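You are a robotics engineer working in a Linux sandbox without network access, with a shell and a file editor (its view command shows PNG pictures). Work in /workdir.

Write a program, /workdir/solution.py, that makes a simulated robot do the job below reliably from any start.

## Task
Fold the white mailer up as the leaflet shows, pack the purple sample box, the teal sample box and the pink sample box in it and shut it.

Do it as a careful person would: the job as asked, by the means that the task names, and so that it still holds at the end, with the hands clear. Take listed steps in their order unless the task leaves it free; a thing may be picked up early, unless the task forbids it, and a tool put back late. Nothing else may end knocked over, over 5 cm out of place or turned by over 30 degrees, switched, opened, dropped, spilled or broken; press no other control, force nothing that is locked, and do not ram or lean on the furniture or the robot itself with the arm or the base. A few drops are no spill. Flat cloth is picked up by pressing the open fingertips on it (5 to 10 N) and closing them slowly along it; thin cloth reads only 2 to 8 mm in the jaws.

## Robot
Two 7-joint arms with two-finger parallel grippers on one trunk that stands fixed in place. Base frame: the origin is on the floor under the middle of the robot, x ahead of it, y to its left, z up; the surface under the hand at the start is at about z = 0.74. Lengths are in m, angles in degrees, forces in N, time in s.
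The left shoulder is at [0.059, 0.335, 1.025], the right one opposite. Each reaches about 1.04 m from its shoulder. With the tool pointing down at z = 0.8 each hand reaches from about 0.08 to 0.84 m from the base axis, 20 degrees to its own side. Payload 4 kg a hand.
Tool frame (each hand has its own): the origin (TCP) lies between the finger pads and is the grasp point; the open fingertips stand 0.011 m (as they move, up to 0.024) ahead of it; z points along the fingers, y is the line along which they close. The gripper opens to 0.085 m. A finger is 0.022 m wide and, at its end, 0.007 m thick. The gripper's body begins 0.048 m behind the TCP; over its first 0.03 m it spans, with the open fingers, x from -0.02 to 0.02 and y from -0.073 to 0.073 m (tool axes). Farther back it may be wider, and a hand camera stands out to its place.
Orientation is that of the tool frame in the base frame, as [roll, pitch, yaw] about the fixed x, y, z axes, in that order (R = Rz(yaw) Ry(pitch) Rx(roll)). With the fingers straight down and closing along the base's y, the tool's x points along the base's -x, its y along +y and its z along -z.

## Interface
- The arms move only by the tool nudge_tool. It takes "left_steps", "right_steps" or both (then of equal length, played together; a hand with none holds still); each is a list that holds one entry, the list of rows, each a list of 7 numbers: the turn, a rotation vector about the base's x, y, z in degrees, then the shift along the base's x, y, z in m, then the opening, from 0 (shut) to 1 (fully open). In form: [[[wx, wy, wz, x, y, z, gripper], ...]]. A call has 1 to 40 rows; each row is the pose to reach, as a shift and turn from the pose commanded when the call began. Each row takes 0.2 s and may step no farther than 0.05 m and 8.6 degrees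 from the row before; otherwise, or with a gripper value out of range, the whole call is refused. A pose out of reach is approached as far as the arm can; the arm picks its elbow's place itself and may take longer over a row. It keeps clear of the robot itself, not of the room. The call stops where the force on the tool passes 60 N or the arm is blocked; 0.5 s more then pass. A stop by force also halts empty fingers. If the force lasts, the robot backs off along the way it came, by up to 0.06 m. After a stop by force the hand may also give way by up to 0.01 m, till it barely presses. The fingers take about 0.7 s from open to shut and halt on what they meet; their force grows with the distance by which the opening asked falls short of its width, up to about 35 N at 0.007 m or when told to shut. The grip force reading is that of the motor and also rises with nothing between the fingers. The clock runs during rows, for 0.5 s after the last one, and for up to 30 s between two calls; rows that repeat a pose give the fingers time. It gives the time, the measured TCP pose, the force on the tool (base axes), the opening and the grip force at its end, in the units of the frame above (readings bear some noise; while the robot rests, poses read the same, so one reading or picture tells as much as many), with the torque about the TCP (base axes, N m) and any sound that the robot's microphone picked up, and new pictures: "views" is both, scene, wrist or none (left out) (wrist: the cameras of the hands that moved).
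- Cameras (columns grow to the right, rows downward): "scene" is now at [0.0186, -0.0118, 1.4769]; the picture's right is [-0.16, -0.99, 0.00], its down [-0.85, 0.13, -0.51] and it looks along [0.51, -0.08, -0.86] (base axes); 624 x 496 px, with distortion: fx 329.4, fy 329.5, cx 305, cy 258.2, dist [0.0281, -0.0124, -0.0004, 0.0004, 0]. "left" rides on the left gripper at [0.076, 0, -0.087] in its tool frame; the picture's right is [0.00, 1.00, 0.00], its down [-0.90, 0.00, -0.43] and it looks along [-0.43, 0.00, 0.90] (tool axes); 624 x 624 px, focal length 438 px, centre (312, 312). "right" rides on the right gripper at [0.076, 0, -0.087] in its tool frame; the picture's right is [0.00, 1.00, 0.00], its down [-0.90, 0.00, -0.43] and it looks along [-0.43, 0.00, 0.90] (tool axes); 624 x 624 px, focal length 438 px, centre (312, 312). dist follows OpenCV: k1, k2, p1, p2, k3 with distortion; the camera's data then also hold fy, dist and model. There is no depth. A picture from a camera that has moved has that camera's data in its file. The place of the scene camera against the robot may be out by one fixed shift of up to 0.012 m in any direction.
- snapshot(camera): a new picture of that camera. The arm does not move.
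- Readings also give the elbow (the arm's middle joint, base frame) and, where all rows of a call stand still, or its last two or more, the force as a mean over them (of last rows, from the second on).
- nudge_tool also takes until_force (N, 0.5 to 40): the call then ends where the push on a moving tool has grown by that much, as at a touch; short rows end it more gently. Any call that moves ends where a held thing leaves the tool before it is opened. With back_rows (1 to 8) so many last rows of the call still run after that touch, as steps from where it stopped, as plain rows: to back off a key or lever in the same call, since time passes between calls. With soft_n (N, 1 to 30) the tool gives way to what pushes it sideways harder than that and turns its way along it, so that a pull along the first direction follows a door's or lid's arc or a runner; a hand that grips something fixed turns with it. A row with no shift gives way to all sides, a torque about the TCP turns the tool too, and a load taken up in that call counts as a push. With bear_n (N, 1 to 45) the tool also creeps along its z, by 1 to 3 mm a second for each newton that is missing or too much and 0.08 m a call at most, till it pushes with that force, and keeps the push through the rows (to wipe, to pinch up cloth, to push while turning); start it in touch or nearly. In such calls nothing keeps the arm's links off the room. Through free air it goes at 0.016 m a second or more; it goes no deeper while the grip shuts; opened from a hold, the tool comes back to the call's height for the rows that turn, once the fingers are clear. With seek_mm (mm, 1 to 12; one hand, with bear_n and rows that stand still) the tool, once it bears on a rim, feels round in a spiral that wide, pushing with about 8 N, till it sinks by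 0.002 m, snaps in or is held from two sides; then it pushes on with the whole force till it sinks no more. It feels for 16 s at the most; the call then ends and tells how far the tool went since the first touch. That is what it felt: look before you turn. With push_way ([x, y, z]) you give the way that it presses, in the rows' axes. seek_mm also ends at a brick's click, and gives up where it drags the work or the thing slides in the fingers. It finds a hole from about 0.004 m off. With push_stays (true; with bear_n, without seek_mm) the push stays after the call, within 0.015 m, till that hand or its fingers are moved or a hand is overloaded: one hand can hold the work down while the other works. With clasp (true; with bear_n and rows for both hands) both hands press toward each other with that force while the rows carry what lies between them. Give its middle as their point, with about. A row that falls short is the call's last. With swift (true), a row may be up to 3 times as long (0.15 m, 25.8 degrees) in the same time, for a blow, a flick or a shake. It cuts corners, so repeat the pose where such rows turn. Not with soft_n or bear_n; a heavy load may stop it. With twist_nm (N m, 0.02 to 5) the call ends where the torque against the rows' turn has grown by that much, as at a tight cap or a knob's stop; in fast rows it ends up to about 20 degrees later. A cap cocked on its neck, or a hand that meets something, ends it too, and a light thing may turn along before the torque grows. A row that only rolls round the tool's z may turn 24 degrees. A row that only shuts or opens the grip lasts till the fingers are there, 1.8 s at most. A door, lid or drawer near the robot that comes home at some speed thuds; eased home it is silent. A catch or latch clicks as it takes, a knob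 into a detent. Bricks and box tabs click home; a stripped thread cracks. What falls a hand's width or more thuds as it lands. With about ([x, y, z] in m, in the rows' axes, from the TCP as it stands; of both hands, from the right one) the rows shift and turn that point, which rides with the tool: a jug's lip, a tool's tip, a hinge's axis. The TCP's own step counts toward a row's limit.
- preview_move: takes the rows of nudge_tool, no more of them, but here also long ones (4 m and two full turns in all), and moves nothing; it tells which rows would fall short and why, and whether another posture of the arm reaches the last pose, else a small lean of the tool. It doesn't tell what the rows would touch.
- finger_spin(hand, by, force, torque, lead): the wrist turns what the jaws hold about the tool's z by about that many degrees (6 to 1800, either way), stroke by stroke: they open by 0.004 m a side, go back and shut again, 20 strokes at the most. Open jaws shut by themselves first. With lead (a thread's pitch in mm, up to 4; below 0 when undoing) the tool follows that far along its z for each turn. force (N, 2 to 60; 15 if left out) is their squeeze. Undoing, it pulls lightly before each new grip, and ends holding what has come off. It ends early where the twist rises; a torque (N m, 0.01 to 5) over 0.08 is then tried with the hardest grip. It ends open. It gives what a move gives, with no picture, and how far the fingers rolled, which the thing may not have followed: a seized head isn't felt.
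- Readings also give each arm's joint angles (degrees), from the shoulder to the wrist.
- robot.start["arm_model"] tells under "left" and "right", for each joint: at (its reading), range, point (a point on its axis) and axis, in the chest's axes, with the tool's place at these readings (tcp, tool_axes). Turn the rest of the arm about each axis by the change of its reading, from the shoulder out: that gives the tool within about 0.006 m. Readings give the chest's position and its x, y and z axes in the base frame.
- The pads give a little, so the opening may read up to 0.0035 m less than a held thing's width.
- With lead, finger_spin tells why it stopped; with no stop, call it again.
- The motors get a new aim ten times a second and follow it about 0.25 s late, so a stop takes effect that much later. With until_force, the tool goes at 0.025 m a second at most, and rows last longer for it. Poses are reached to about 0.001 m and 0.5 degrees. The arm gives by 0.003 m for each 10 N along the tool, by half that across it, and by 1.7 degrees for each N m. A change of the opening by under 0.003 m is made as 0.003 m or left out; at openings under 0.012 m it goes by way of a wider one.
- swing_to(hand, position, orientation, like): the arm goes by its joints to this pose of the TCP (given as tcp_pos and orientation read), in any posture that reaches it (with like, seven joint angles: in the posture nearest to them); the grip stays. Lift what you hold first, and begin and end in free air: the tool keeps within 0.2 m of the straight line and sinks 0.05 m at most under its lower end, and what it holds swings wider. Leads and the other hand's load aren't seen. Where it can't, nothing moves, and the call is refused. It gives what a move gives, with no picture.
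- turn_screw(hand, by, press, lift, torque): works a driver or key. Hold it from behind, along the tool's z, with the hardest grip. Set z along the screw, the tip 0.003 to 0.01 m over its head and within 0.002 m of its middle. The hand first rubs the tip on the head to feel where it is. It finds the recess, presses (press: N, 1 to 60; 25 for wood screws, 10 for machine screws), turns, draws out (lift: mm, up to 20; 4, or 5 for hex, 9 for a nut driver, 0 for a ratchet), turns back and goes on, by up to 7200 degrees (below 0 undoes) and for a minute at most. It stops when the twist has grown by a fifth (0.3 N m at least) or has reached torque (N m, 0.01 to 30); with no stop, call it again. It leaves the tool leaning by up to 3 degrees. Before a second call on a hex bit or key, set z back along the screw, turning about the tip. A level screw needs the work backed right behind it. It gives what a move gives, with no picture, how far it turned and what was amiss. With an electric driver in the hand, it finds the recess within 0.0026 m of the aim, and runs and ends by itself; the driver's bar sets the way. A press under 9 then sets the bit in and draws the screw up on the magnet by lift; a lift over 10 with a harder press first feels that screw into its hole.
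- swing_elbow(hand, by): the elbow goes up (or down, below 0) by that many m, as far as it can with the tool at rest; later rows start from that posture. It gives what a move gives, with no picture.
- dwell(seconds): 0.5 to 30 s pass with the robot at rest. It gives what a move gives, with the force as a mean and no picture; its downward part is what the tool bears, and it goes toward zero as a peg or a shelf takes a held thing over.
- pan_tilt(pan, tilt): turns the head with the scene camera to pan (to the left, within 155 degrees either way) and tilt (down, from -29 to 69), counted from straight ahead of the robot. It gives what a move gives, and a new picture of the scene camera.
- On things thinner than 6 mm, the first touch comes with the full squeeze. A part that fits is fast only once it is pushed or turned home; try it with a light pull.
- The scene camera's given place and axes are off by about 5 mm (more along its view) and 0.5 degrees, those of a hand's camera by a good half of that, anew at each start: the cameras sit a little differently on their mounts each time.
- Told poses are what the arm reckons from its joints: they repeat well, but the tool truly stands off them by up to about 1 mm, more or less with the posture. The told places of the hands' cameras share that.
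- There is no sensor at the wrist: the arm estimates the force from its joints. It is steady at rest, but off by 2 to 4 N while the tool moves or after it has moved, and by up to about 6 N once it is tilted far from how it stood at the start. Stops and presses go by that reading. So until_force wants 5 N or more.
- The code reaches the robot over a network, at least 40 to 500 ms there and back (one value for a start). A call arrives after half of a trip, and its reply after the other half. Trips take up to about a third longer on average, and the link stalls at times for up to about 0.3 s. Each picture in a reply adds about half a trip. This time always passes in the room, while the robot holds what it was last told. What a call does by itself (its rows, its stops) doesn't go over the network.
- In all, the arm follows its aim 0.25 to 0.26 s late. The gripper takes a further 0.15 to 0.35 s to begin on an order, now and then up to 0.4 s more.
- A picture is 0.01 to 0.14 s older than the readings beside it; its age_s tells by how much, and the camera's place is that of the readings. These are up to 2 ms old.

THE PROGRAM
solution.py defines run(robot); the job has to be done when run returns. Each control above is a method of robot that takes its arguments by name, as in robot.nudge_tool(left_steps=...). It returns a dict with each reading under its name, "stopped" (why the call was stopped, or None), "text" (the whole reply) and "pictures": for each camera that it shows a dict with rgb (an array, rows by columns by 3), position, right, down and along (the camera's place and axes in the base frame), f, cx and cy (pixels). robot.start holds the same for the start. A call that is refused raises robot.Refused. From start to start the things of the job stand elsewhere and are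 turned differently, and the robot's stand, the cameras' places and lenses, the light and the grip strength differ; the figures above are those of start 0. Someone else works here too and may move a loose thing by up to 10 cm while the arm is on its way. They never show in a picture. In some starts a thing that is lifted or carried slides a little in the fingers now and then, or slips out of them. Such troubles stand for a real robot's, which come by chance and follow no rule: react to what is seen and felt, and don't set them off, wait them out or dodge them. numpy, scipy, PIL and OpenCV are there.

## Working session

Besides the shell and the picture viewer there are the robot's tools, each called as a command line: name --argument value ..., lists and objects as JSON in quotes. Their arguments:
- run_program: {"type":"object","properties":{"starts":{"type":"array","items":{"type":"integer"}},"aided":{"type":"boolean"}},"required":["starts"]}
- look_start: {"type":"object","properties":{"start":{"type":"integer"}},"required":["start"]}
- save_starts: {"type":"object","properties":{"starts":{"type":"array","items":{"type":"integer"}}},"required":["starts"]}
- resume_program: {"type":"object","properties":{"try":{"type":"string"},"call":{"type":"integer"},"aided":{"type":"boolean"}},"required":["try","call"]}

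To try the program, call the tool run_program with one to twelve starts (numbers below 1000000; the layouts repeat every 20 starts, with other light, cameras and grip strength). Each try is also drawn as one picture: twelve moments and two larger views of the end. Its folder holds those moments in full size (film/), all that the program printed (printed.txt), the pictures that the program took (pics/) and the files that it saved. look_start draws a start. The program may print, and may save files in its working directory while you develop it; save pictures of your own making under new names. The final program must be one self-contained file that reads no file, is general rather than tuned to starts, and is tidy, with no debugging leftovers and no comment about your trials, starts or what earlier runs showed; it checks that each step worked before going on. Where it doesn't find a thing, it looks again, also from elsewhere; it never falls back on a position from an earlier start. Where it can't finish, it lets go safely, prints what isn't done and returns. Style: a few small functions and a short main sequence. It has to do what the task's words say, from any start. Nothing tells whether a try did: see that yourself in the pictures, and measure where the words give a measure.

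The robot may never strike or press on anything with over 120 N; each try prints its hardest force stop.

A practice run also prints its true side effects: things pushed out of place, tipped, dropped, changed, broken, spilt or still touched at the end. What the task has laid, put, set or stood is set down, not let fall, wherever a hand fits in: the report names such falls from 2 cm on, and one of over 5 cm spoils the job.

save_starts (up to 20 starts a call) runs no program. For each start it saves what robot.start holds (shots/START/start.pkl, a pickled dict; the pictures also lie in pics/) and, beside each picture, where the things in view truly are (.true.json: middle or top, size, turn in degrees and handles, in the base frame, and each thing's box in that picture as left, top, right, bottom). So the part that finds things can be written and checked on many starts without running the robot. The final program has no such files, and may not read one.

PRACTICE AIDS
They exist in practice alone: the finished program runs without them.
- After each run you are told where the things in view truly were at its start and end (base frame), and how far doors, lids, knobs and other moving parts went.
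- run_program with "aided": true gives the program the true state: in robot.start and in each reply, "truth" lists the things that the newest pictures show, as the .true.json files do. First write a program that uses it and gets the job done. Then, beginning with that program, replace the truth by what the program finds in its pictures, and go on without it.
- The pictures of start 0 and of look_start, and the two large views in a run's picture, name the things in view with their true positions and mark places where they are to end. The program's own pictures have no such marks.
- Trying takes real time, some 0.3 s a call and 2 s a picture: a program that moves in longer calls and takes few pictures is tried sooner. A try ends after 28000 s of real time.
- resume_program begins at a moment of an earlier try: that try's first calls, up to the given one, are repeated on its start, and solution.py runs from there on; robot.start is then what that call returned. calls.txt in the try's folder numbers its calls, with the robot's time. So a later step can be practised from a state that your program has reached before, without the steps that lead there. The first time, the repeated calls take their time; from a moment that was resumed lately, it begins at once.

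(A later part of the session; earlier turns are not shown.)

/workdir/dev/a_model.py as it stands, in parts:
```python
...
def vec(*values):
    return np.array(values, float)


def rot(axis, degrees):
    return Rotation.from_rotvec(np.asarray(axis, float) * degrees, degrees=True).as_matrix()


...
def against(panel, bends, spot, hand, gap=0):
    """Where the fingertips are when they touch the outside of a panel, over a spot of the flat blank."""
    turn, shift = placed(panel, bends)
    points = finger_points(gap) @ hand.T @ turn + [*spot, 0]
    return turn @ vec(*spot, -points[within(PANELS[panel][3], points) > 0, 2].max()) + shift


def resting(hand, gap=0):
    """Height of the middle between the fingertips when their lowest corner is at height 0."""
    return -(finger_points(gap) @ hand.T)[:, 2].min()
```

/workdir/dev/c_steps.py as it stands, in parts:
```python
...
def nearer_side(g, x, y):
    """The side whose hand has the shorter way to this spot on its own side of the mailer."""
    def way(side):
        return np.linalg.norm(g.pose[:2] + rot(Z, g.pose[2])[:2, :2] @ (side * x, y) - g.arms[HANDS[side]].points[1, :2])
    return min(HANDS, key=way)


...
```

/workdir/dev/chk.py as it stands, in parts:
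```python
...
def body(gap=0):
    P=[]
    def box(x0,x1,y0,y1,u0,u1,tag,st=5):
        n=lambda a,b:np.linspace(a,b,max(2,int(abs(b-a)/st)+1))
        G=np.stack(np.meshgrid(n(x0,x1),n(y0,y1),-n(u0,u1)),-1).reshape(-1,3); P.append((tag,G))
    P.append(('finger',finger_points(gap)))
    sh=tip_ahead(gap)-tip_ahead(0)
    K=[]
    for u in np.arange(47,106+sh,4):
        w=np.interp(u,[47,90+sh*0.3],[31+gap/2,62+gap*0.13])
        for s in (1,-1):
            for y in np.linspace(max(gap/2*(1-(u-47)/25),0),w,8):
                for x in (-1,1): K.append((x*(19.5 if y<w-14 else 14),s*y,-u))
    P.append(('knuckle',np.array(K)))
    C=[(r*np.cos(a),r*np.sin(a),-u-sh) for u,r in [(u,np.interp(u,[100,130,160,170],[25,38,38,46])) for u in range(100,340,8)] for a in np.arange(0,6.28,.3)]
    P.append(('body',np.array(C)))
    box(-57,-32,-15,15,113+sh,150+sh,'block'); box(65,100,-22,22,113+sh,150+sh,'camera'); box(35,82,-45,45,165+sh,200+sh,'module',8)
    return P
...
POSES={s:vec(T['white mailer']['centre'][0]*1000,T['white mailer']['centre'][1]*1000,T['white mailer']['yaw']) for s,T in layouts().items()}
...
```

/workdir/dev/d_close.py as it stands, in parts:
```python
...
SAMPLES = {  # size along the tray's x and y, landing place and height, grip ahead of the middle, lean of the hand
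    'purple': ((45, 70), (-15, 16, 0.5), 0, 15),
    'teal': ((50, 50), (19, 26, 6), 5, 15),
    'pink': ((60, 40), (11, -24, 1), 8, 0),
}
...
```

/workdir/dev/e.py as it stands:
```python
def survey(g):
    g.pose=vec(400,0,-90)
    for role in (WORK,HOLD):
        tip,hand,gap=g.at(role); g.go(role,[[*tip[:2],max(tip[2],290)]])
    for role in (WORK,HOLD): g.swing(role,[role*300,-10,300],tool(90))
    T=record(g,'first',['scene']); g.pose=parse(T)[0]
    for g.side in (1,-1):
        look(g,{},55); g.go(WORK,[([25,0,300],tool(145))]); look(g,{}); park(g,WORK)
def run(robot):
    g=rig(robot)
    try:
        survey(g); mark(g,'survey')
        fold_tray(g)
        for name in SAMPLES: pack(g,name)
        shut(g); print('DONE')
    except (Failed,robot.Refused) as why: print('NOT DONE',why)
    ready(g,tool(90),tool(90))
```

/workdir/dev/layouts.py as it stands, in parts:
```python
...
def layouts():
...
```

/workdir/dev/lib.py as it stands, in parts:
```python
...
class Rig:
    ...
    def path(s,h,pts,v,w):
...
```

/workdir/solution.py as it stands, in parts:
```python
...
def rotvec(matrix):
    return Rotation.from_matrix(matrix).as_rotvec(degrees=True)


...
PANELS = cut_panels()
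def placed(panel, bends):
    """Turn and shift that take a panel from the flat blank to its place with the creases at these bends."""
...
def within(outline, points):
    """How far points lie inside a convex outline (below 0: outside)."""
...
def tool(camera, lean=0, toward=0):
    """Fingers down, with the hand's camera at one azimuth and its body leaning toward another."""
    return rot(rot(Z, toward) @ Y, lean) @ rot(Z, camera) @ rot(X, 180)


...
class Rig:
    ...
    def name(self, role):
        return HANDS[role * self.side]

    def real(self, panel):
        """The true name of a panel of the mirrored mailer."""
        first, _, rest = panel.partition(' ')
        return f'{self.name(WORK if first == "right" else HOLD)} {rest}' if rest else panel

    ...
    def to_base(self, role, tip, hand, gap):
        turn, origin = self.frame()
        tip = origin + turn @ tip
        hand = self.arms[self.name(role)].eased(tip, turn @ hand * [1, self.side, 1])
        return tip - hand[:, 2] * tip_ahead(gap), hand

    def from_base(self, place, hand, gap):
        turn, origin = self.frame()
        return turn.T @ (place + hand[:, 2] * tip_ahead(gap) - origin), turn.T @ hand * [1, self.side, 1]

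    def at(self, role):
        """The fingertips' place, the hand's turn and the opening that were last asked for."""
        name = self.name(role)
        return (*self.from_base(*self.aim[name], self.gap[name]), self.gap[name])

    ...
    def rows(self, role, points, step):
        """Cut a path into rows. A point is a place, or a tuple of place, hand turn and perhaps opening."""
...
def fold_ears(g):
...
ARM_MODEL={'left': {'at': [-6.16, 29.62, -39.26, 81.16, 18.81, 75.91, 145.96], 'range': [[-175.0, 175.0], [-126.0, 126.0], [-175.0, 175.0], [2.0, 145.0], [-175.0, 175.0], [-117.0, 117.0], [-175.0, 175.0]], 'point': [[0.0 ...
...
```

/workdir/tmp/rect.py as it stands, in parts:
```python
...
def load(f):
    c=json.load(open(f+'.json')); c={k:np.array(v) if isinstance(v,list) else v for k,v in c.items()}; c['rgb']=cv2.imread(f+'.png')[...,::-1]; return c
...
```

View /workdir/runs/052_start0/film.png

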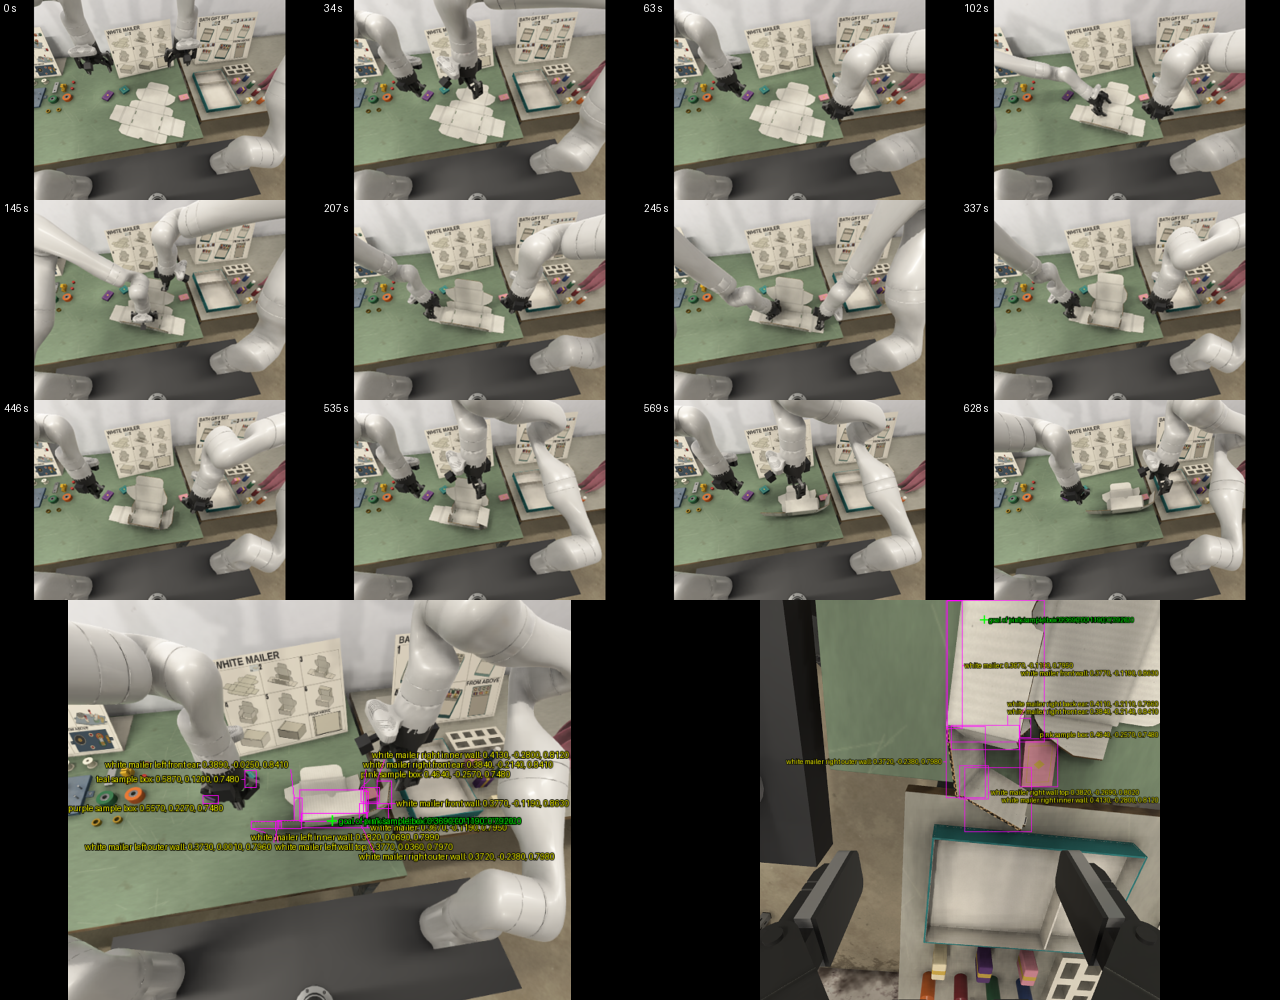

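```bash
cd /workdir; cat dev/layouts.py; dev/py <<'EOF'
from chk import *
L=layouts()
names=set()
for s,T in L.items(): names|=set(T)
print(sorted(n for n in names if not n.startswith('white mailer ')))
for s,T in L.items():
    p=POSES[s]; o=f'{s:2d} {p}'
    for n in SAMPLES:
        t=T.get(n+' sample box')
        if t:
            q=rot(Z,-p[2])@(np.array(t['centre'])*1000-vec(*p[:2],740)); o+=f" {n[:2]} ({q[0]:.0f},{q[1]:.0f}) {round((t['yaw']-p[2]+90)%180-90)}"
    print(o)
EOF
```

```text
import json,glob,numpy as np
def layouts():
    L={}
    for s in range(20):
        T={}
        for f in glob.glob(f'/workdir/shots/{s}/pics/*.true.json'):
            d=json.load(open(f)); d=d if isinstance(d,list) else d['things']
            for t in d: T[t['name']]=t
        L[s]=T
    return L
if __name__=='__main__':
    for s,T in layouts().items():
        m=T.get('white mailer')
        if not m: print(s,'no mailer',list(T)); continue
        a=np.radians(m['yaw']); R=np.array([[np.cos(a),np.sin(a)],[-np.sin(a),np.cos(a)]])
        o=''
        for n in ('purple','teal','pink'):
            t=T.get(n+' sample box')
            o+=f" {n} "+(str((R@(np.array(t['centre'][:2])-m['centre'][:2])*1000).round().astype(int).tolist())+f" {(t['yaw']-m['yaw']+90)%180-90:.0f}" if t else '-')
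        print(s,m['centre'][:2],m['yaw'],o)
['pinch roller', 'pink sample box', 'purple sample box', 'roller bush', 'teal box', 'teal sample box', 'white mailer']
 0 [ 348.   -3. -114.] pu (-295,97) 79 te (-210,168) 56 pi (185,209) 32
 1 [356. -96. -65.] pu (-249,148) -8 te (-186,305) -8 pi (197,158) 86
 2 [563.   8. -74.] pu (-152,287) -30 te (-212,201) -90 pi (287,17) -60
 3 [409. -47. -96.] pu (-289,-56) -33 te (-207,157) -59 pi (197,130) -79
 4 [350. -37. -66.] pu (-212,214) 15 te (-166,326) 44 pi (268,151) -10
 5 [415. -44. -98.] pu (-267,74) 25 te (-145,282) 10 pi (187,105) 13
 6 [336. -92. -73.] pu (-232,250) -52 te (-82,355) 0 pi (195,161) 8
 7 [333.  95. -98.] pu (-189,174) -75 te (-340,144) -80 pi (214,134) -74
 8 [331. -73. -77.] pu (-233,136) 18 te (-147,293) -39 pi (167,265) -8
 9 [320.  41. -96.] pu (-247,154) -59 te (-306,250) 83 pi (225,136) 9
10 [385. -58. -66.] pu (-259,166) 37 te (-86,338) 3 pi (264,107) -42
11 [ 472. -162.  -71.] pu (-285,199) -1 te (-141,322) 51 pi (199,209) 60
12 [410. 168. -69.] pu (-216,158) -45 te (-173,284) -17 pi (254,138) 1
13 [ 433.   80. -118.] pu (-286,-17) 84 te (-228,148) 74 pi (131,327) -35
14 [ 486.   56. -102.] pu (-225,146) -35 te (-149,264) -35 pi (229,130) -5
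15 [419. 101. -80.] pu (-341,157) 1 te (-255,181) 81 pi (203,153) -26
16 [325.  30. -89.] pu (-272,71) -63 te (-203,172) -1 pi (179,194) 48
17 [375.  71. -85.] pu (-263,129) -20 te (-235,215) 23 pi (169,215) -63
18 [312.  56. -94.] pu (-219,152) 29 te (-265,286) -61 pi (186,241) 72
19 [503.  64. -90.] pu (-282,74) 4 te (-294,200) 79 pi (195,235) 8
```

```bash
cd /workdir; cat tmp/rect.py; python3 - <<'EOF'
import pickle,cv2,numpy as np
d=pickle.load(open('runs/052_start0/rec_0009.pkl','rb'))
print(d['tag'],d['pose'],{k:list(v) for k,v in d['pictures'].items()})
for n,t in d['truth'].items():
    if 'mailer' in n or 'leaf' in n: print(n,{k:v for k,v in t.items() if k not in('name','box')})
EOF
```

```text
import cv2,json,numpy as np
def load(f):
    c=json.load(open(f+'.json')); c={k:np.array(v) if isinstance(v,list) else v for k,v in c.items()}; c['rgb']=cv2.imread(f+'.png')[...,::-1]; return c
def proj(c,P):
    d=P-c['position']; z=d@c['along']; x=d@c['right']/z; y=d@c['down']/z
    if 'dist' in c:
        k1,k2,p1,p2,k3=c['dist']; r=x*x+y*y; s=1+k1*r+k2*r*r+k3*r**3
        x,y=x*s+2*p1*x*y+p2*(r+2*x*x), y*s+p1*(r+2*y*y)+2*p2*x*y
    return np.stack([c['f']*x+c['cx'],c.get('fy',c['f'])*y+c['cy']],-1)
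def rect(c,ctr,yaw,x0,x1,y0,y1,res,z=0.743):
    X,Y=np.meshgrid(np.arange(x0,x1,res),np.arange(y1,y0,-res))
    a=np.radians(yaw)
    P=np.stack([ctr[0]+X*np.cos(a)-Y*np.sin(a),ctr[1]+X*np.sin(a)+Y*np.cos(a),X*0+z],-1)
    uv=(proj(c,P)-0.5).astype(np.float32)
    return cv2.remap(np.ascontiguousarray(c['rgb']),uv[...,0],uv[...,1],cv2.INTER_CUBIC)
def grid(im,x0,x1,y0,y1,res,step=0.01):
    im=im.copy(); o=im.copy()
    for x in np.arange(np.ceil(x0/step)*step,x1,step):
        u=int(round((x-x0)/res)); cv2.line(o,(u,0),(u,im.shape[0]),(255,0,0) if round(x*1000)%50==0 else (0,0,255),1)
        if round(x*1000)%50==0: cv2.putText(im,str(round(x*1000)),(u,12),0,.45,(255,255,0),1)
    for y in np.arange(np.ceil(y0/step)*step,y1,step):
        v=int(round((y1-y)/res)); cv2.line(o,(0,v),(im.shape[1],v),(255,0,0) if round(y*1000)%50==0 else (0,0,255),1)
        if round(y*1000)%50==0: cv2.putText(im,str(round(y*1000)),(0,v),0,.45,(255,255,0),1)
    return cv2.addWeighted(im,.75,o,.25,0)
if __name__=='__main__':
    b=(-0.24,0.24,-0.13,0.30,0.0004)
    ims=[rect(load(f'runs/002_start0/pics/{n}_left'),[0.348,-0.003],-114,*b) for n in ('009','010','011','012')]
    o=ims[0].copy()
    for i in (3,1,2):
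        m=ims[i].min(-1)>70
        m=cv2.erode(cv2.dilate(m.astype(np.uint8),np.ones((15,15))),np.ones((3,3)))>0
        m&=cv2.erode((ims[i][...,1]>75).astype(np.uint8),np.ones((1,1)))>0
        o[m]=ims[i][m]
    cv2.imwrite('tmp/a.png',grid(o,*b)[...,::-1])
look [ 348.           -3.33333333 -114.15235183] {'scene': ['position', 'right', 'down', 'along', 'f', 'cx', 'cy', 'fy', 'dist', 'model', 'age_s', 'rgb'], 'right': ['position', 'right', 'down', 'along', 'f', 'cx', 'cy', 'age_s', 'rgb']}
white mailer {'centre': [0.348, -0.003, 0.741], 'size': [0.176, 0.113, 0.003], 'yaw': -114.0, 'tilt': 0, 'foot_top_z': [0.74, 0.743]}
white mailer inside {'top': [0.352, -0.005, 0.743], 'size': [0.132, 0.086], 'yaw': -114.0}
white mailer left inner wall {'centre': [0.426, 0.169, 0.741], 'handles': [[0.435, 0.19, 0.741]], 'moves': 'turns', 'axis': [0.91, -0.41, 0.0], 'pivot': [0.413, 0.141, 0.741], 'now': 0.0, 'shut_open': [90.0, 0.0]}
white mailer left wall top {'centre': [0.412, 0.138, 0.741], 'moves': 'turns', 'axis': [0.91, -0.41, 0.0], 'pivot': [0.41, 0.135, 0.741], 'now': 0.0, 'shut_open': [90.0, 0.0]}
white mailer left outer wall {'centre': [0.398, 0.106, 0.741], 'moves': 'turns', 'axis': [0.91, -0.41, 0.0], 'pivot': [0.384, 0.077, 0.741], 'now': -0.0, 'shut_open': [90.0, 0.0]}
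white mailer left front ear {'centre': [0.314, 0.132, 0.741], 'handles': [[0.326, 0.149, 0.741]], 'moves': 'turns', 'axis': [0.91, -0.41, 0.0], 'pivot': [0.302, 0.11, 0.741], 'now': -0.0, 'shut_open': [90.0, 0.0]}
white mailer left back ear {'centre': [0.472, 0.061, 0.741], 'handles': [[0.477, 0.081, 0.741]], 'moves': 'turns', 'axis': [0.91, -0.41, 0.0], 'pivot': [0.464, 0.038, 0.741], 'now': 0.0, 'shut_open': [90.0, 0.0]}
white mailer left lid wing {'centre': [0.549, 0.016, 0.741], 'handles': [[0.568, 0.032, 0.741]], 'moves': 'turns', 'axis': [0.91, -0.41, 0.0], 'pivot': [0.537, -0.004, 0.741], 'now': 0.0, 'shut_open': [90.0, 0.0]}
white mailer front wall {'centre': [0.268, 0.033, 0.741], 'moves': 'turns', 'axis': [0.41, 0.91, 0.0], 'pivot': [0.297, 0.02, 0.741], 'now': 0.0, 'shut_open': [90.0, 0.0]}
white mailer back wall {'centre': [0.429, -0.04, 0.741], 'moves': 'turns', 'axis': [-0.41, -0.91, 0.0], 'pivot': [0.4, -0.027, 0.741], 'now': -0.0, 'shut_open': [90.0, 0.0]}
white mailer right outer wall {'centre': [0.299, -0.113, 0.741], 'moves': 'turns', 'axis': [-0.91, 0.41, 0.0], 'pivot': [0.312, -0.084, 0.741], 'now': -0.0, 'shut_open': [90.0, 0.0]}
white mailer right back ear {'centre': [0.382, -0.139, 0.741], 'handles': [[0.37, -0.155, 0.741]], 'moves': 'turns', 'axis': [-0.91, 0.41, 0.0], 'pivot': [0.394, -0.117, 0.741], 'now': 0.0, 'shut_open': [90.0, 0.0]}
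white mailer right front ear {'centre': [0.224, -0.068, 0.741], 'handles': [[0.22, -0.087, 0.741]], 'moves': 'turns', 'axis': [-0.91, 0.41, 0.0], 'pivot': [0.232, -0.044, 0.741], 'now': -0.0, 'shut_open': [90.0, 0.0]}
```

```bash
cd /workdir; ls runs/052_start4/film runs/052_start18/film; python3 - <<'EOF'
import pickle,cv2,numpy as np
ims=[]
for s,ns in ((0,(92,111,143,172)),(4,(92,111,143,171))):
    row=[]
    for n in ns:
        d=pickle.load(open(f'runs/052_start{s}/rec_{n:04d}.pkl','rb'))
        c=[v for k,v in d['pictures'].items() if k!='scene'][0]
        row.append(cv2.resize(cv2.imdecode(c['rgb'],1)[...,::-1],(468,468),interpolation=cv2.INTER_AREA))
    ims.append(np.hstack(row))
cv2.imwrite('tmp/a.png',np.vstack(ims))
EOF
```

```text
runs/052_start18/film:
00_0s.png
01_23s.png
02_38s.png
03_57s.png
04_82s.png
05_98s.png
06_119s.png
07_143s.png
08_178s.png
09_215s.png
10_257s.png
11_304s.png

runs/052_start4/film:
00_0s.png
01_32s.png
02_57s.png
03_114s.png
04_158s.png
05_225s.png
06_290s.png
07_400s.png
08_483s.png
09_573s.png
10_640s.png
11_695s.png
```

View /workdir/tmp/a.png

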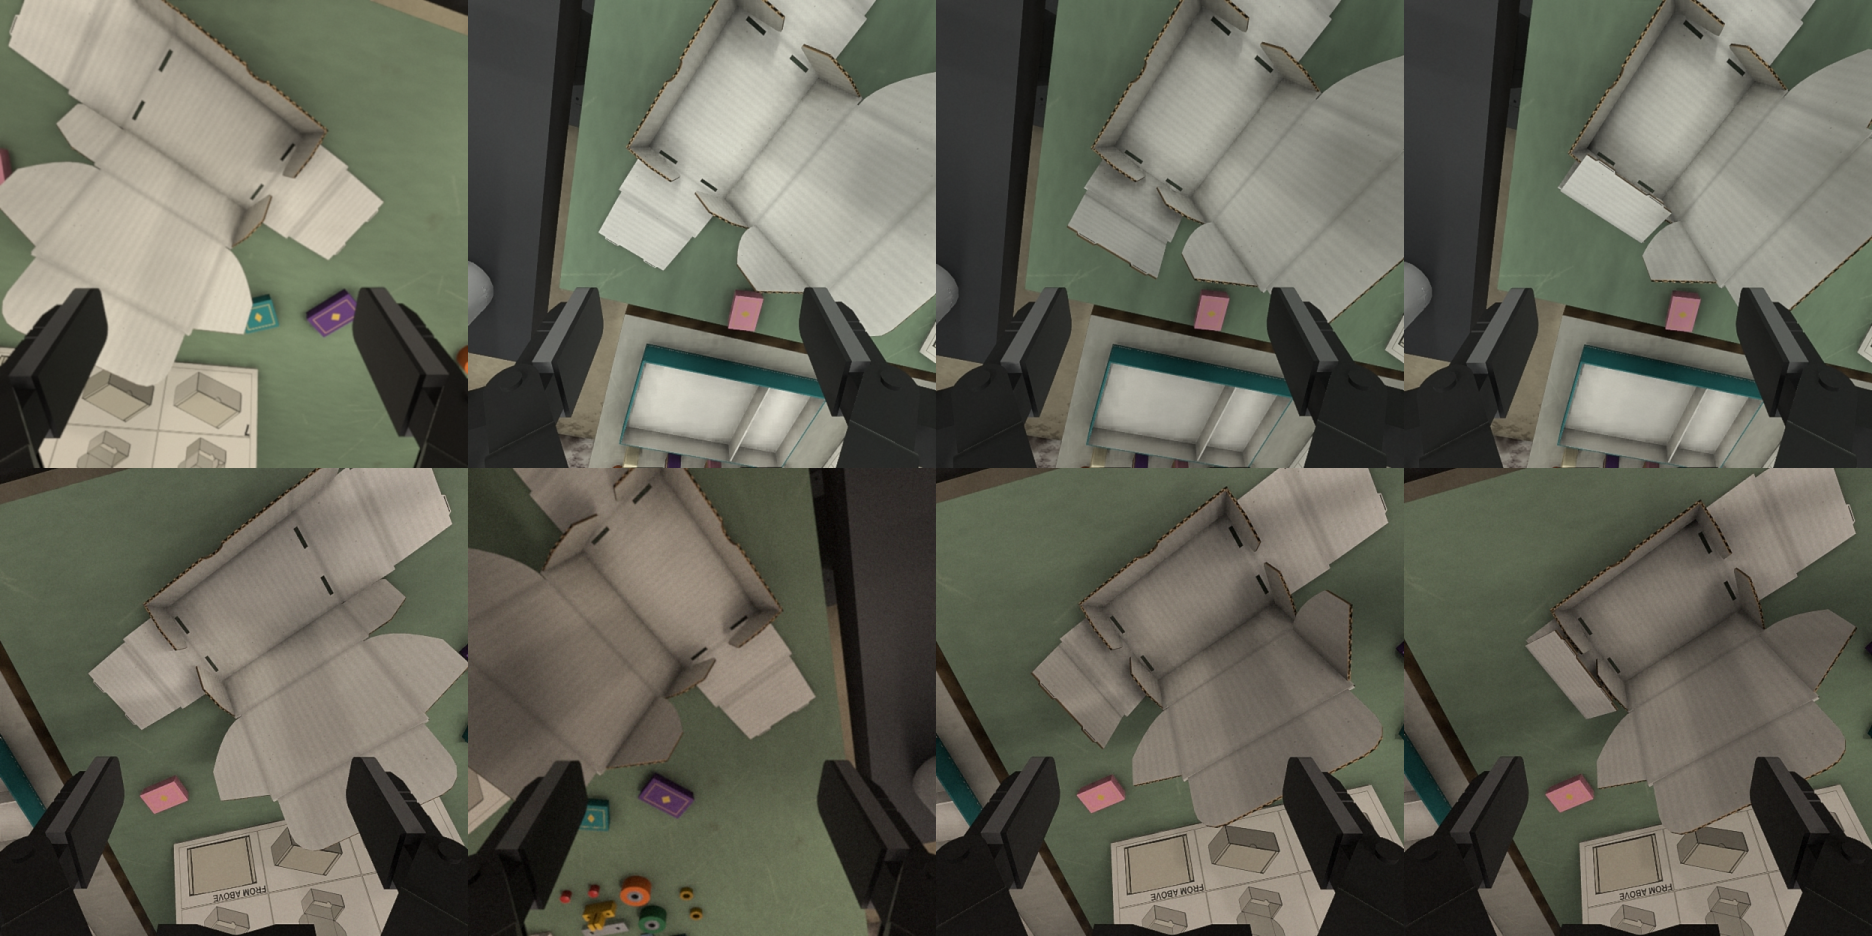

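```bash
cd /workdir; python3 - <<'EOF'
import pickle,cv2,numpy as np
for s,ns in ((0,(111,125,143,172)),(4,(143,171,193))):
    for n in ns:
        d=pickle.load(open(f'runs/052_start{s}/rec_{n:04d}.pkl','rb'))
        print(s,n,{k[13:]:t.get('now') for k,t in d['truth'].items() if 'now' in t})
d=pickle.load(open(f'runs/052_start0/rec_0143.pkl','rb'))
for k,t in d['truth'].items():
    if 'right' in k: print(k,{a:b for a,b in t.items() if a!='name'})
EOF
sed -n '125,145p' runs/052_start0/calls.txt
```

```text
0 111 {'left lid wing': 0.2, 'left inner wall': 0.4, 'left wall top': -0.4, 'tuck flap': 1.2, 'left front ear': 84.5, 'right lid wing': 60.4, 'left back ear': 84.7, 'left outer wall': 0.8, 'lid': -0.6, 'right back ear': 83.0, 'right front ear': 85.2}
0 125 {'tuck flap': 1.2, 'left lid wing': 0.2, 'right lid wing': 60.4, 'left inner wall': 0.4, 'lid': 1.3, 'left wall top': -0.4, 'left front ear': 84.5, 'left back ear': 84.7, 'left outer wall': 0.7, 'right front ear': 85.2, 'right back ear': 83.0}
0 143 {'tuck flap': 1.2, 'left lid wing': 0.2, 'left inner wall': 0.3, 'right lid wing': 59.0, 'left wall top': -0.4, 'left front ear': 84.4, 'left back ear': 84.7, 'lid': 0.5, 'left outer wall': 0.6, 'right inner wall': 27.7, 'right wall top': 1.4}
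0 172 {'tuck flap': 1.1, 'left lid wing': 0.1, 'left inner wall': 0.3, 'right lid wing': 48.2, 'left wall top': -0.4, 'lid': -1.2, 'left front ear': 82.9, 'left back ear': 84.1, 'left outer wall': 0.2, 'right inner wall': 59.6, 'right wall top': 42.7}
4 143 {'tuck flap': 1.2, 'left lid wing': 60.9, 'left inner wall': 1.0, 'lid': 1.2, 'left wall top': 0.9, 'left front ear': 85.5, 'right lid wing': 0.1, 'left back ear': 82.1, 'left outer wall': -0.0, 'right inner wall': 28.4, 'right wall top': 1.4}
4 171 {'tuck flap': 1.1, 'left lid wing': 22.5, 'left inner wall': 0.9, 'lid': -0.9, 'left wall top': 0.9, 'left front ear': 84.6, 'right lid wing': 0.1, 'left back ear': 79.4, 'left outer wall': -0.0, 'right inner wall': 70.9, 'right wall top': 27.4}
4 193 {'tuck flap': 1.1, 'left lid wing': 22.6, 'left inner wall': 0.9, 'lid': -0.8, 'left wall top': 0.8, 'left front ear': 84.6, 'right lid wing': 0.1, 'left back ear': 79.4, 'left outer wall': -0.0, 'right inner wall': 11.4, 'right back ear': 84.9}
white mailer right lid wing {'centre': [0.403, -0.113, 0.859], 'handles': [[0.385, -0.119, 0.877]], 'moves': 'turns', 'axis': [-0.32, 0.11, -0.94], 'pivot': [0.424, -0.108, 0.851], 'now': 59.0, 'shut_open': [90.0, 0.0]}
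white mailer right inner wall {'centre': [0.312, -0.135, 0.825], 'handles': [[0.31, -0.14, 0.847]], 'moves': 'turns', 'axis': [-0.94, 0.34, 0.0], 'pivot': [0.314, -0.129, 0.794], 'now': 27.7, 'shut_open': [90.0, 0.0]}
white mailer right wall top {'centre': [0.315, -0.127, 0.792], 'moves': 'turns', 'axis': [-0.94, 0.34, 0.0], 'pivot': [0.315, -0.125, 0.789], 'now': 1.4, 'shut_open': [90.0, 0.0]}
125 394.2 s snapshot
126 400.5 s nudge_tool
127 402.6 s nudge_tool
128 406.3 s nudge_tool
129 408.6 s nudge_tool
130 410.4 s nudge_tool
131 412.2 s nudge_tool
132 414.2 s nudge_tool
133 419.2 s nudge_tool
134 420.8 s nudge_tool
135 423.9 s nudge_tool
136 429.5 s nudge_tool
137 433.2 s dwell
138 436.7 s nudge_tool
139 440.5 s nudge_tool
140 445.7 s nudge_tool
141 450.6 s nudge_tool
142 450.9 s snapshot
143 451.2 s snapshot
144 458.4 s nudge_tool
145 460.6 s nudge_tool
```

View /workdir/runs/052_start0/film/07_337s.png

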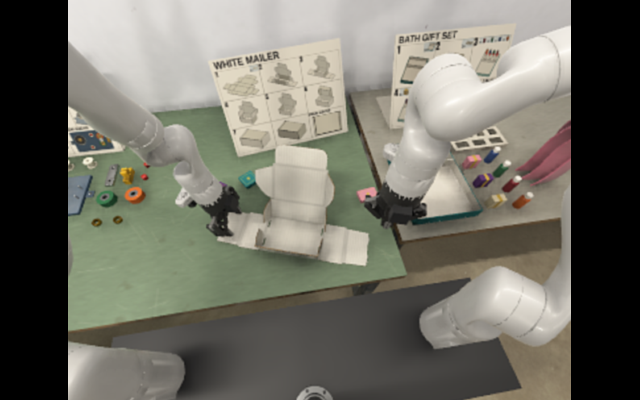

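```bash
cd /workdir; cat > dev/dry.py <<'EOF'
from chk import *
import solution as S
class Fake:
    class Refused(Exception): pass
    start={'arm_model':ARM_MODEL,'chest position':[0,0,1.0248],'clock':0}
    for h,y in(('left',.18),('right',-.19)): start.update({h+'_tcp_pos':[.5,y,1],h+'_orientation':[180,0,180],h+'_finger_gap':.085})
class Dry(Rig):
    def go(s,role,points,step=40,**o):
        n=s.name(role); arm=s.arms[n]; orig=arm.eased; tilts=[]
        def spy(tip,hand):
            e=orig(tip,hand); tilts.append((np.linalg.norm(rotvec(e@hand.T)),np.linalg.norm(tip-333*hand[:,2]-arm.points[1]))); return e
        arm.eased=spy; rows=s.rows(role,points,step); del arm.eased
        s.ncall+=1
        for i,r in enumerate(rows):
            t=tilts[min(i,len(tilts)-1)]
            s.log.append(dict(tilt=t[0],span=t[1],role=role,call=s.ncall,name=n,pose=(*s.from_base(*r),r[2]),row=r))
        *s.aim[n],s.gap[n]=rows[-1]
    def swing(s,role,tip,hand,swivel=25): s.aim[s.name(role)]=s.to_base(role,vec(*tip),hand,s.gap[s.name(role)])
    def wait(s,t): pass
    def opening(s,role): return 9
    def force(s,role): return vec(15,-15,40)
    def tip(s,role): return s.at(role)[0]
S.truth=S.show=S.mark=S.joints=lambda *a,**k:None
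def make(s,side,shift=0,bends={}):
    p=POSES[s]; g=Dry(Fake()); g.pose=p+np.r_[shift*rot(Z,p[2])[:2,1],0]; g.side=side; g.ncall=0; g.log=[]
    for role in(1,-1): g.swing(role,[230*role,-10,180],tool(90))
    for k,v in bends.items(): g.bends[g.real(k)]=v
    return g
def clear(g,bends,panels,lim=8,role=None):
    W={}
    for i,l in enumerate(g.log):
        if role and l['role']!=role: continue
        tip,hand,gap=l['pose']
        for tag,G in body(gap):
            P=G@hand.T+tip
            for n in panels:
                T,t=placed(n,bends); L=(P-t)@T
                a=-within(PANELS[n][3],L); b=np.abs(L[:,2]-1.5)-1.5
                d=np.where((a>0)&(b>0),np.hypot(a,b),np.maximum(a,b)).min()
                k=('W' if l['role']==1 else 'H',tag,n,l['call'])
                if d<min(lim,W.get(k,(1e9,))[0]): W[k]=(d,tip)
    return W
def tilts(steps,shift=lambda s:0,only=None):
    print('   ',' '.join(f'{n[:9]:>9}' for n,*_ in steps))
    for s in POSES:
        if only and s not in only: continue
        o=[]
        for n,side,f,b in steps:
            g=make(s,1,shift(s)); g=make(s,side(g) if callable(side) else side,shift(s),b); f(g)
            L=[(l['tilt'],l['span'],l['name'],l['role']) for l in g.log if l['pose'][0][2]<140 or n[:4] in('wing','flap','lid')]
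            t=max(L); o.append(f"{t[0]:.0f}{'n' if t[1]<400 else 'f'}{'W' if t[3]==1 else 'H'}" if t[0]>2.5 else '.')
        if set(o)!={'.'}: print(f'{s:3d}',' '.join(f'{x:>9}' for x in o),POSES[s],shift(s))
EOF
dev/mk dev/e.py; dev/py <<'EOF'
from dry import *
for s,side in((0,1),(4,-1)):
  for back in (58,76):
    g=make(s,side); fold_ears(g)
    print(s,back)
    for k,v in clear(g,{'back':back,'front':76},['right wing','left wing','lid','tuck']).items(): print('  ',k,round(v[0]),v[1])
g=make(0,1); fold_ears(g)
for l in g.log:
    if l['role']==1 and l['tilt']>3: print(l['call'],l['pose'][0],round(l['tilt']),-l['pose'][1][:,2]*100)
EOF
```

```text
0 58
0 76
   ('W', 'knuckle', 'right wing', 6) -1 [103.3  18.   13.1]
4 58
4 76
   ('W', 'knuckle', 'right wing', 6) 1 [103.3  18.   13.1]
6 [124.9  39.7  14. ] 3 [61.4 20.9 76.1]
6 [122.1  34.3  14. ] 5 [61.1 22.  76.1]
6 [118.5  29.4  14. ] 6 [60.7 22.9 76.1]
6 [114.2  25.   13.5] 8 [58.2 22.6 78.2]
6 [109.2  21.2  12.8] 11 [52.7 19.8 82.7]
6 [103.3  18.   13.1] 14 [46.2 14.5 87.5]
6 [97.5 15.9 13.3] 15 [39.3  6.  91.7]
6 [92.6 14.4 12.9] 13 [33.  -5.4 94.2]
6 [87.3 13.6 12.2] 9 [ 29.6 -15.5  94.2]
6 [81.4 13.6 11.4] 5 [ 28.5 -23.5  92.9]
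7 [137.7   7.3 105.3] 5 [ 21.  -27.5  93.8]
7 [168.8   3.6 117.6] 8 [ 15.5 -25.2  95.5]
7 [200.  -0. 130.] 11 [ 10.8 -22.4  96.9]
8 [196.7 -19.4 124.6] 6 [ 11.9 -15.   98.1]
8 [193.5 -38.9 119.2] 11 [12.4 -8.5 98.9]
8 [190.2 -58.3 113.8] 18 [12.  -3.3 99.2]
8 [186.9 -77.8 108.4] 24 [11.1 -0.3 99.4]
8 [183.6 -97.2 103. ] 31 [ 9.5 -1.9 99.5]
8 [172.  -97.2  78. ] 32 [ 8.1 -2.9 99.6]
8 [160.3 -97.2  53. ] 32 [ 7.8 -4.1 99.6]
8 [148.6 -97.2  28. ] 31 [ 8.5 -5.6 99.5]
8 [113.6 -97.2  13. ] 26 [17.3 -7.7 98.2]
9 [114.9 -95.5  13. ] 7 [17.  -7.6 98.3]
9 [116.2 -93.8  13. ] 13 [16.6 -7.3 98.3]
9 [117.4 -92.1  13. ] 20 [16.3 -6.3 98.5]
9 [118.7 -90.4  13. ] 27 [16.2 -4.  98.6]
9 [123. -83.  13.] 27 [16.   0.5 98.7]
9 [125.9 -75.4  12.7] 26 [17.   6.  98.4]
9 [127.5 -67.6  12.5] 24 [18.5  9.7 97.8]
9 [127.7 -59.9  12.2] 22 [20.2 11.9 97.2]
9 [126.7 -52.4  11.9] 20 [22.  12.8 96.7]
9 [124.5 -45.3  11.6] 18 [23.8 12.8 96.3]
9 [121.3 -39.   11.3] 15 [25.4 12.3 95.9]
9 [117.9 -33.8  11. ] 13 [26.8 11.4 95.7]
9 [114.  -29.3  10.7] 10 [28.  10.1 95.5]
9 [109.6 -25.5  10.4] 7 [29.1  8.7 95.3]
9 [104.7 -22.3  10. ] 4 [30.2  7.2 95.1]
```

```bash
cd /workdir; dev/py <<'EOF'
from dry import *
near=lambda g:nearer_side(g,250,245)
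fs=lambda g:-nearer_side(g,40,-120)
steps=[('front',fs,raise_front,{}),('liftback',near,lift_back,{}),('pushback',near,push_back,{'back':35})]
for sd in (1,-1):
    steps+=[(f'ears{sd}',sd,fold_ears,{}),(f'raise{sd}',sd,raise_side,{}),(f'roll{sd}',sd,roll_side,{}),(f'wing{sd}',sd,fold_wing,{})]
c=lambda g:nearer_side(g,0,0)
steps+=[('flap',c,crease_flap,{'back':89}),('lid',c,crease_lid,{'back':89,'lid':4}),('lidtuck',c,tuck_in,{'back':89,'lid':50,'tuck':61})]
tilts(steps)
EOF
```

```text
        front  liftback  pushback     ears1    raise1     roll1     wing1    ears-1   raise-1    roll-1    wing-1      flap       lid   lidtuck
  0         .         .         .      32nW       6nW      11nW         .       4nH         .         .       5nH         .         .         . [ 348.   -3. -114.] 0
  1         .         .         .         .         .         .         .      16nW         .         .         .         .         .         . [356. -96. -65.] 0
  2         .         .         .       9fW         .         .         .         .         .         .         .         .         .         . [563.   8. -74.] 0
  3         .         .         .      11nW         .       4nW         .         .         .         .         .         .         .         . [409. -47. -96.] 0
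  4         .         .         .         .         .         .       3nH      25nW         .       7nW         .       3nH       3nH         . [350. -37. -66.] 0
  5         .         .         .      12nW         .       4nW         .         .         .         .         .         .         .         . [415. -44. -98.] 0
  6         .         .         .         .         .       6nW         .      20nW         .         .         .         .         .         . [336. -92. -73.] 0
  7         .         .         .      19nW         .         .         .       8nW         .      11nW         .         .         .         . [333.  95. -98.] 0
  8         .         .         .       4nW         .       8nW         .      24nW         .         .         .         .         .         . [331. -73. -77.] 0
  9         .         .         .      25nW         .       7nW         .      15nW         .      11nW         .         .         .         . [320.  41. -96.] 0
 10         .         .         .         .         .         .         .      20nW         .         .         .         .         .         . [385. -58. -66.] 0
 12         .         .         .         .         .         .         .      19nW         .      13nW         .         .         .         . [410. 168. -69.] 0
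 13         .         .         .      12nW         .         .         .         .         .         .         .         .         .         . [ 433.   80. -118.] 0
 15         .         .         .         .         .         .         .      11nW         .       6nW         .         .         .         . [419. 101. -80.] 0
 16         .         .         .      18nW         .       7nW         .      21nW         .      13nW         .         .         .         . [325.  30. -89.] 0
 17         .         .         .       5nW         .         .         .      15nW         .       9nW         .         .         .         . [375.  71. -85.] 0
 18         .         .         .      24nW         .       6nW         .      18nW         .      14nW       3nW         .         .         . [312.  56. -94.] 0
```

```bash
cd /workdir; cat > tmp/ear_search.py <<'EOF'
import sys; sys.path.insert(0,'/workdir/dev')
from chk import *
B=dict(body(0)); NF=np.vstack([B[k] for k in B if k!='finger']); FI=B['finger']
PS=np.array(list(POSES.values()))
def margin(tip,hand):
    m=1e9
    for side in(1,-1):
        w=(tip-hand[:,2]*333)*[side,1,1]; a=np.radians(PS[:,2])
        W=np.c_[PS[:,0]+np.cos(a)*w[0]-np.sin(a)*w[1],PS[:,1]+np.sin(a)*w[0]+np.cos(a)*w[1],a*0+740+w[2]]
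        d=np.linalg.norm(W-vec(60,-335*side,1025),axis=1); m=min(m,(d-244).min(),(735-d).min())
    return m
def dist(P,n,b):
    T,t=placed(n,b); L=(P-t)@T
    a=-within(PANELS[n][3],L); c=np.abs(L[:,2]-1.5)-1.5
    return np.where((a>0)&(c>0),np.hypot(a,c),np.maximum(a,c)).min()
def evaluate(ear,spot,bend,az,lx,ly):
    hand=tool(az,np.hypot(lx,ly),np.degrees(np.arctan2(ly,lx)))
    b={'front':84,'back':84,ear:bend}
    tip=against(ear,b,spot,hand); tip[2]=6+resting(hand)
    m=margin(tip,hand)
    if m<-2: return None
    P=NF@hand.T+tip; F=FI@hand.T+tip
    wall=ear.split()[1]
    c=min(dist(np.vstack([P,F]),n,{**b,'back':k,'front':k}) for n in('right wing','lid','back','front') for k in((88,) if wall=='back' else(80,)))
    if c<0: return None
    T,t=placed(ear,{**b,wall:78 if bend>90 else 88}); L=(np.vstack([P,F])-t)@T; ok=within(PANELS[ear][3],L)>0
    if not ok.any(): return None
    i=np.argmax(np.where(ok,L[:,2],-1e9))
    return m,c,L[i,0]-85,abs(L[i,1])-56.5,i<len(P)
if __name__=='__main__':
  for ear,spot in(('right back ear',(125,69)),('right front ear',(123,-69))):
    print(ear)
    for bend in(-15,30,60,90,120,150):
        o=[]
        for az in range(0,256,30):
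            best=None
            for lx in range(-10,45,5):
                for ly in range(-30,25,5):
                    r=evaluate(ear,spot,bend,az,lx,ly)
                    if r:
                        flop=r[3]/max(r[2],5)*(max(0,-np.cos(np.radians(bend)))+.25)
                        sc=min(r[0],15)/15+min(r[1],12)/12-1.2*flop-.3*r[4]-.002*np.hypot(lx,ly)
                        if best is None or sc>best[0]: best=(sc,lx,ly,*r)
            if best and best[0]>.9: o.append(f"{az}:({best[1]},{best[2]}) m{best[3]:.0f} c{best[4]:.0f} r{best[5]:.0f} h{best[6]:.0f}{'K' if best[7] else ''}")
        print(bend,' | '.join(o))
EOF
time python3 tmp/ear_search.py
```

```text
right back ear
-15 0:(35,5) m22 c20 r53 h40 | 30:(40,5) m19 c24 r52 h35 | 60:(35,5) m26 c17 r52 h22 | 90:(20,10) m15 c12 r52 h14 | 120:(40,5) m21 c6 r45 h50 | 150:(40,5) m17 c7 r53 h42 | 180:(35,5) m22 c20 r53 h40 | 210:(40,5) m19 c3 r52 h35 | 240:(30,0) m15 c13 r52 h22
30 0:(35,15) m16 c12 r41 h27 | 30:(35,15) m16 c12 r41 h17 | 60:(30,15) m20 c12 r47 h14 | 90:(25,5) m15 c11 r38 h21 | 120:(40,15) m13 c4 r46 h13 | 150:(40,15) m17 c22 r50 h11 | 180:(40,15) m14 c7 r42 h28 | 210:(25,5) m15 c11 r48 h19 | 240:(30,15) m20 c12 r47 h14
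60 0:(40,15) m12 c10 r40 h21 | 30:(35,15) m21 c12 r47 h17 | 60:(40,20) m10 c6 r39 h22 | 90:(10,-10) m18 c13 r46 h48 | 120:(40,15) m11 c10 r50 h12 | 150:(35,15) m21 c12 r34 h19 | 210:(35,15) m21 c10 r47 h17 | 240:(40,20) m10 c6 r39 h22
90 30:(40,20) m24 c8 r37 h19 | 60:(15,-5) m19 c6 r40 h54 | 90:(15,-5) m20 c7 r34 h57 | 120:(40,15) m10 c11 r32 h15 | 150:(40,20) m24 c9 r38 h20 | 210:(40,20) m24 c7 r37 h19 | 240:(-5,-15) m20 c16 r46 h49
120 0:(5,-15) m12 c6 r40 h3 | 30:(0,-15) m18 c11 r53 h44 | 60:(20,-5) m18 c7 r30 h13 | 90:(20,0) m29 c6 r36 h12 | 150:(5,-15) m13 c6 r40 h3 | 180:(5,-15) m12 c6 r40 h3 | 210:(0,-15) m18 c11 r53 h44 | 240:(-10,-20) m22 c14 r52 h42
150 30:(0,-20) m20 c5 r43 h15 | 90:(20,-5) m38 c7 r40 h7 | 150:(0,-20) m18 c5 r40 h8 | 210:(0,-20) m20 c5 r43 h15 | 240:(-5,-20) m32 c18 r41 h17
right front ear
-15 0:(5,15) m32 c10 r42 h53K | 60:(15,20) m19 c13 r29 h60K | 120:(-10,0) m13 c13 r43 h52 | 150:(15,20) m16 c27 r45 h50K | 180:(5,15) m32 c10 r42 h53K | 240:(15,20) m19 c13 r29 h60K
30 0:(15,20) m22 c39 r53 h34 | 30:(15,20) m15 c40 r43 h52K | 60:(15,20) m14 c35 r49 h46 | 90:(15,20) m18 c13 r37 h55K | 120:(10,10) m29 c13 r31 h59K | 150:(15,15) m17 c18 r53 h19 | 180:(15,20) m22 c39 r53 h34 | 210:(15,20) m15 c40 r43 h52K | 240:(15,20) m14 c35 r49 h46
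60 0:(5,20) m76 c15 r52 h18 | 30:(0,20) m82 c15 r52 h37 | 60:(15,20) m48 c18 r45 h49 | 90:(25,20) m15 c12 r52 h41 | 150:(15,10) m28 c12 r44 h6 | 180:(5,20) m76 c14 r52 h18 | 210:(0,20) m82 c22 r52 h37 | 240:(15,20) m48 c28 r45 h49
90 0:(10,10) m72 c13 r44 h7 | 30:(15,10) m46 c15 r44 h17 | 60:(25,15) m22 c14 r37 h24 | 90:(35,20) m13 c11 r51 h20 | 150:(15,5) m31 c17 r33 h19 | 180:(10,10) m72 c13 r44 h7 | 210:(15,10) m46 c15 r44 h17 | 240:(25,15) m22 c24 r37 h24
120 0:(15,5) m51 c17 r37 h5 | 30:(10,5) m68 c15 r31 h3 | 60:(35,20) m24 c13 r40 h14 | 150:(20,5) m26 c14 r42 h15 | 180:(15,5) m51 c17 r37 h5 | 210:(15,10) m66 c14 r45 h3 | 240:(15,0) m30 c23 r38 h3
150 0:(20,15) m67 c13 r44 h11 | 30:(30,15) m25 c14 r37 h13 | 60:(5,0) m58 c6 r31 h4 | 180:(20,15) m67 c13 r44 h11 | 210:(0,10) m109 c12 r37 h4 | 240:(5,5) m83 c12 r45 h3
real	0m13.984s
user	0m13.906s
sys	0m0.070s
```

```bash
cd /workdir; sed -i "s/box(65,100,-22,22/box(25,100,-22,22/" dev/chk.py; sed -i "s/for az in range(0,256,30)/for az in range(-30,301,30)/; s/best\[0\]>.9/best[0]>.7/; s/for bend in(-15,30,60,90,120,150)/for bend in(-15,30,60,75,90,105,120,150)/; s/,('right front ear',(123,-69)))/,)/" tmp/ear_search.py; python3 tmp/ear_search.py
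```

```text
right back ear
-15 -30:(40,5) m17 c7 r53 h42 | 0:(35,5) m22 c20 r53 h40 | 30:(40,5) m19 c24 r52 h35 | 60:(35,5) m26 c17 r52 h22 | 90:(20,10) m15 c12 r52 h14 | 120:(40,5) m21 c6 r45 h50 | 150:(40,5) m17 c7 r53 h42 | 180:(35,5) m22 c20 r53 h40 | 210:(40,5) m19 c3 r52 h35 | 240:(40,5) m17 c19 r53 h21 | 270:(25,10) m14 c16 r52 h14 | 300:(40,5) m21 c6 r45 h50
30 -30:(40,15) m17 c22 r50 h11 | 0:(35,15) m16 c12 r41 h27 | 30:(35,15) m16 c12 r41 h17 | 60:(30,15) m20 c12 r47 h14 | 90:(25,5) m15 c11 r38 h21 | 120:(40,15) m13 c4 r46 h13 | 150:(40,15) m17 c22 r50 h11 | 180:(40,15) m14 c7 r42 h28 | 210:(40,15) m13 c8 r42 h19 | 240:(30,15) m20 c12 r47 h14 | 270:(25,5) m15 c11 r38 h21 | 300:(40,15) m13 c4 r46 h13
60 -30:(35,20) m13 c14 r33 h19 | 0:(40,15) m12 c10 r40 h21 | 30:(35,15) m21 c12 r47 h17 | 60:(40,20) m10 c6 r39 h22 | 90:(30,20) m14 c5 r45 h17 | 120:(40,15) m11 c10 r50 h12 | 150:(35,20) m13 c11 r33 h19 | 210:(40,15) m12 c11 r47 h18 | 240:(40,20) m10 c6 r39 h22 | 270:(30,20) m14 c5 r45 h17 | 300:(40,15) m11 c10 r50 h12
75 -30:(40,20) m18 c13 r36 h20 | 0:(15,0) m31 c0 r43 h9 | 30:(40,20) m18 c9 r35 h19 | 60:(10,-10) m14 c7 r37 h55 | 90:(40,20) m19 c2 r47 h19 | 120:(35,15) m20 c7 r30 h14 | 150:(40,20) m18 c7 r36 h20 | 180:(15,0) m31 c0 r43 h9 | 210:(40,15) m9 c11 r35 h20 | 240:(10,-10) m14 c7 r37 h55 | 270:(-5,-15) m25 c5 r52 h43 | 300:(35,15) m20 c7 r30 h14
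90 -30:(0,-15) m14 c6 r52 h19 | 30:(40,20) m24 c8 r37 h19 | 60:(15,-5) m19 c4 r40 h54 | 120:(40,20) m24 c4 r32 h14 | 150:(0,-15) m14 c4 r52 h19 | 210:(40,20) m24 c1 r37 h19 | 240:(-5,-15) m20 c16 r46 h49 | 270:(0,-15) m11 c16 r41 h51 | 300:(-10,-15) m33 c15 r53 h36
105 -30:(0,-15) m18 c6 r51 h4 | 0:(5,-15) m7 c6 r36 h3 | 30:(-5,-15) m23 c11 r48 h47 | 120:(40,20) m27 c2 r37 h8 | 150:(0,-15) m18 c6 r51 h4 | 180:(5,-15) m7 c6 r36 h3 | 210:(-5,-15) m23 c11 r48 h47 | 240:(-10,-15) m35 c23 r53 h40 | 270:(-10,-15) m34 c22 r52 h31 | 300:(-10,-15) m40 c13 r53 h13
120 -30:(0,-15) m25 c7 r33 h4 | 0:(5,-15) m12 c6 r40 h3 | 30:(0,-15) m18 c11 r53 h44 | 120:(40,20) m28 c0 r40 h8 | 150:(5,-15) m13 c6 r40 h3 | 180:(5,-15) m12 c6 r40 h3 | 210:(0,-15) m18 c11 r53 h44 | 240:(-10,-20) m22 c14 r52 h42 | 270:(-10,-20) m23 c26 r52 h21 | 300:(-10,-15) m50 c13 r53 h9
150 -30:(0,-20) m18 c5 r40 h8 | 0:(0,-20) m17 c3 r46 h14 | 30:(0,-20) m20 c5 r43 h15 | 150:(0,-20) m18 c5 r40 h8 | 180:(0,-20) m17 c3 r46 h14 | 210:(0,-20) m20 c5 r43 h15 | 240:(-5,-20) m32 c18 r41 h17 | 270:(-5,-20) m34 c19 r41 h8 | 300:(-10,-20) m49 c16 r47 h4
```

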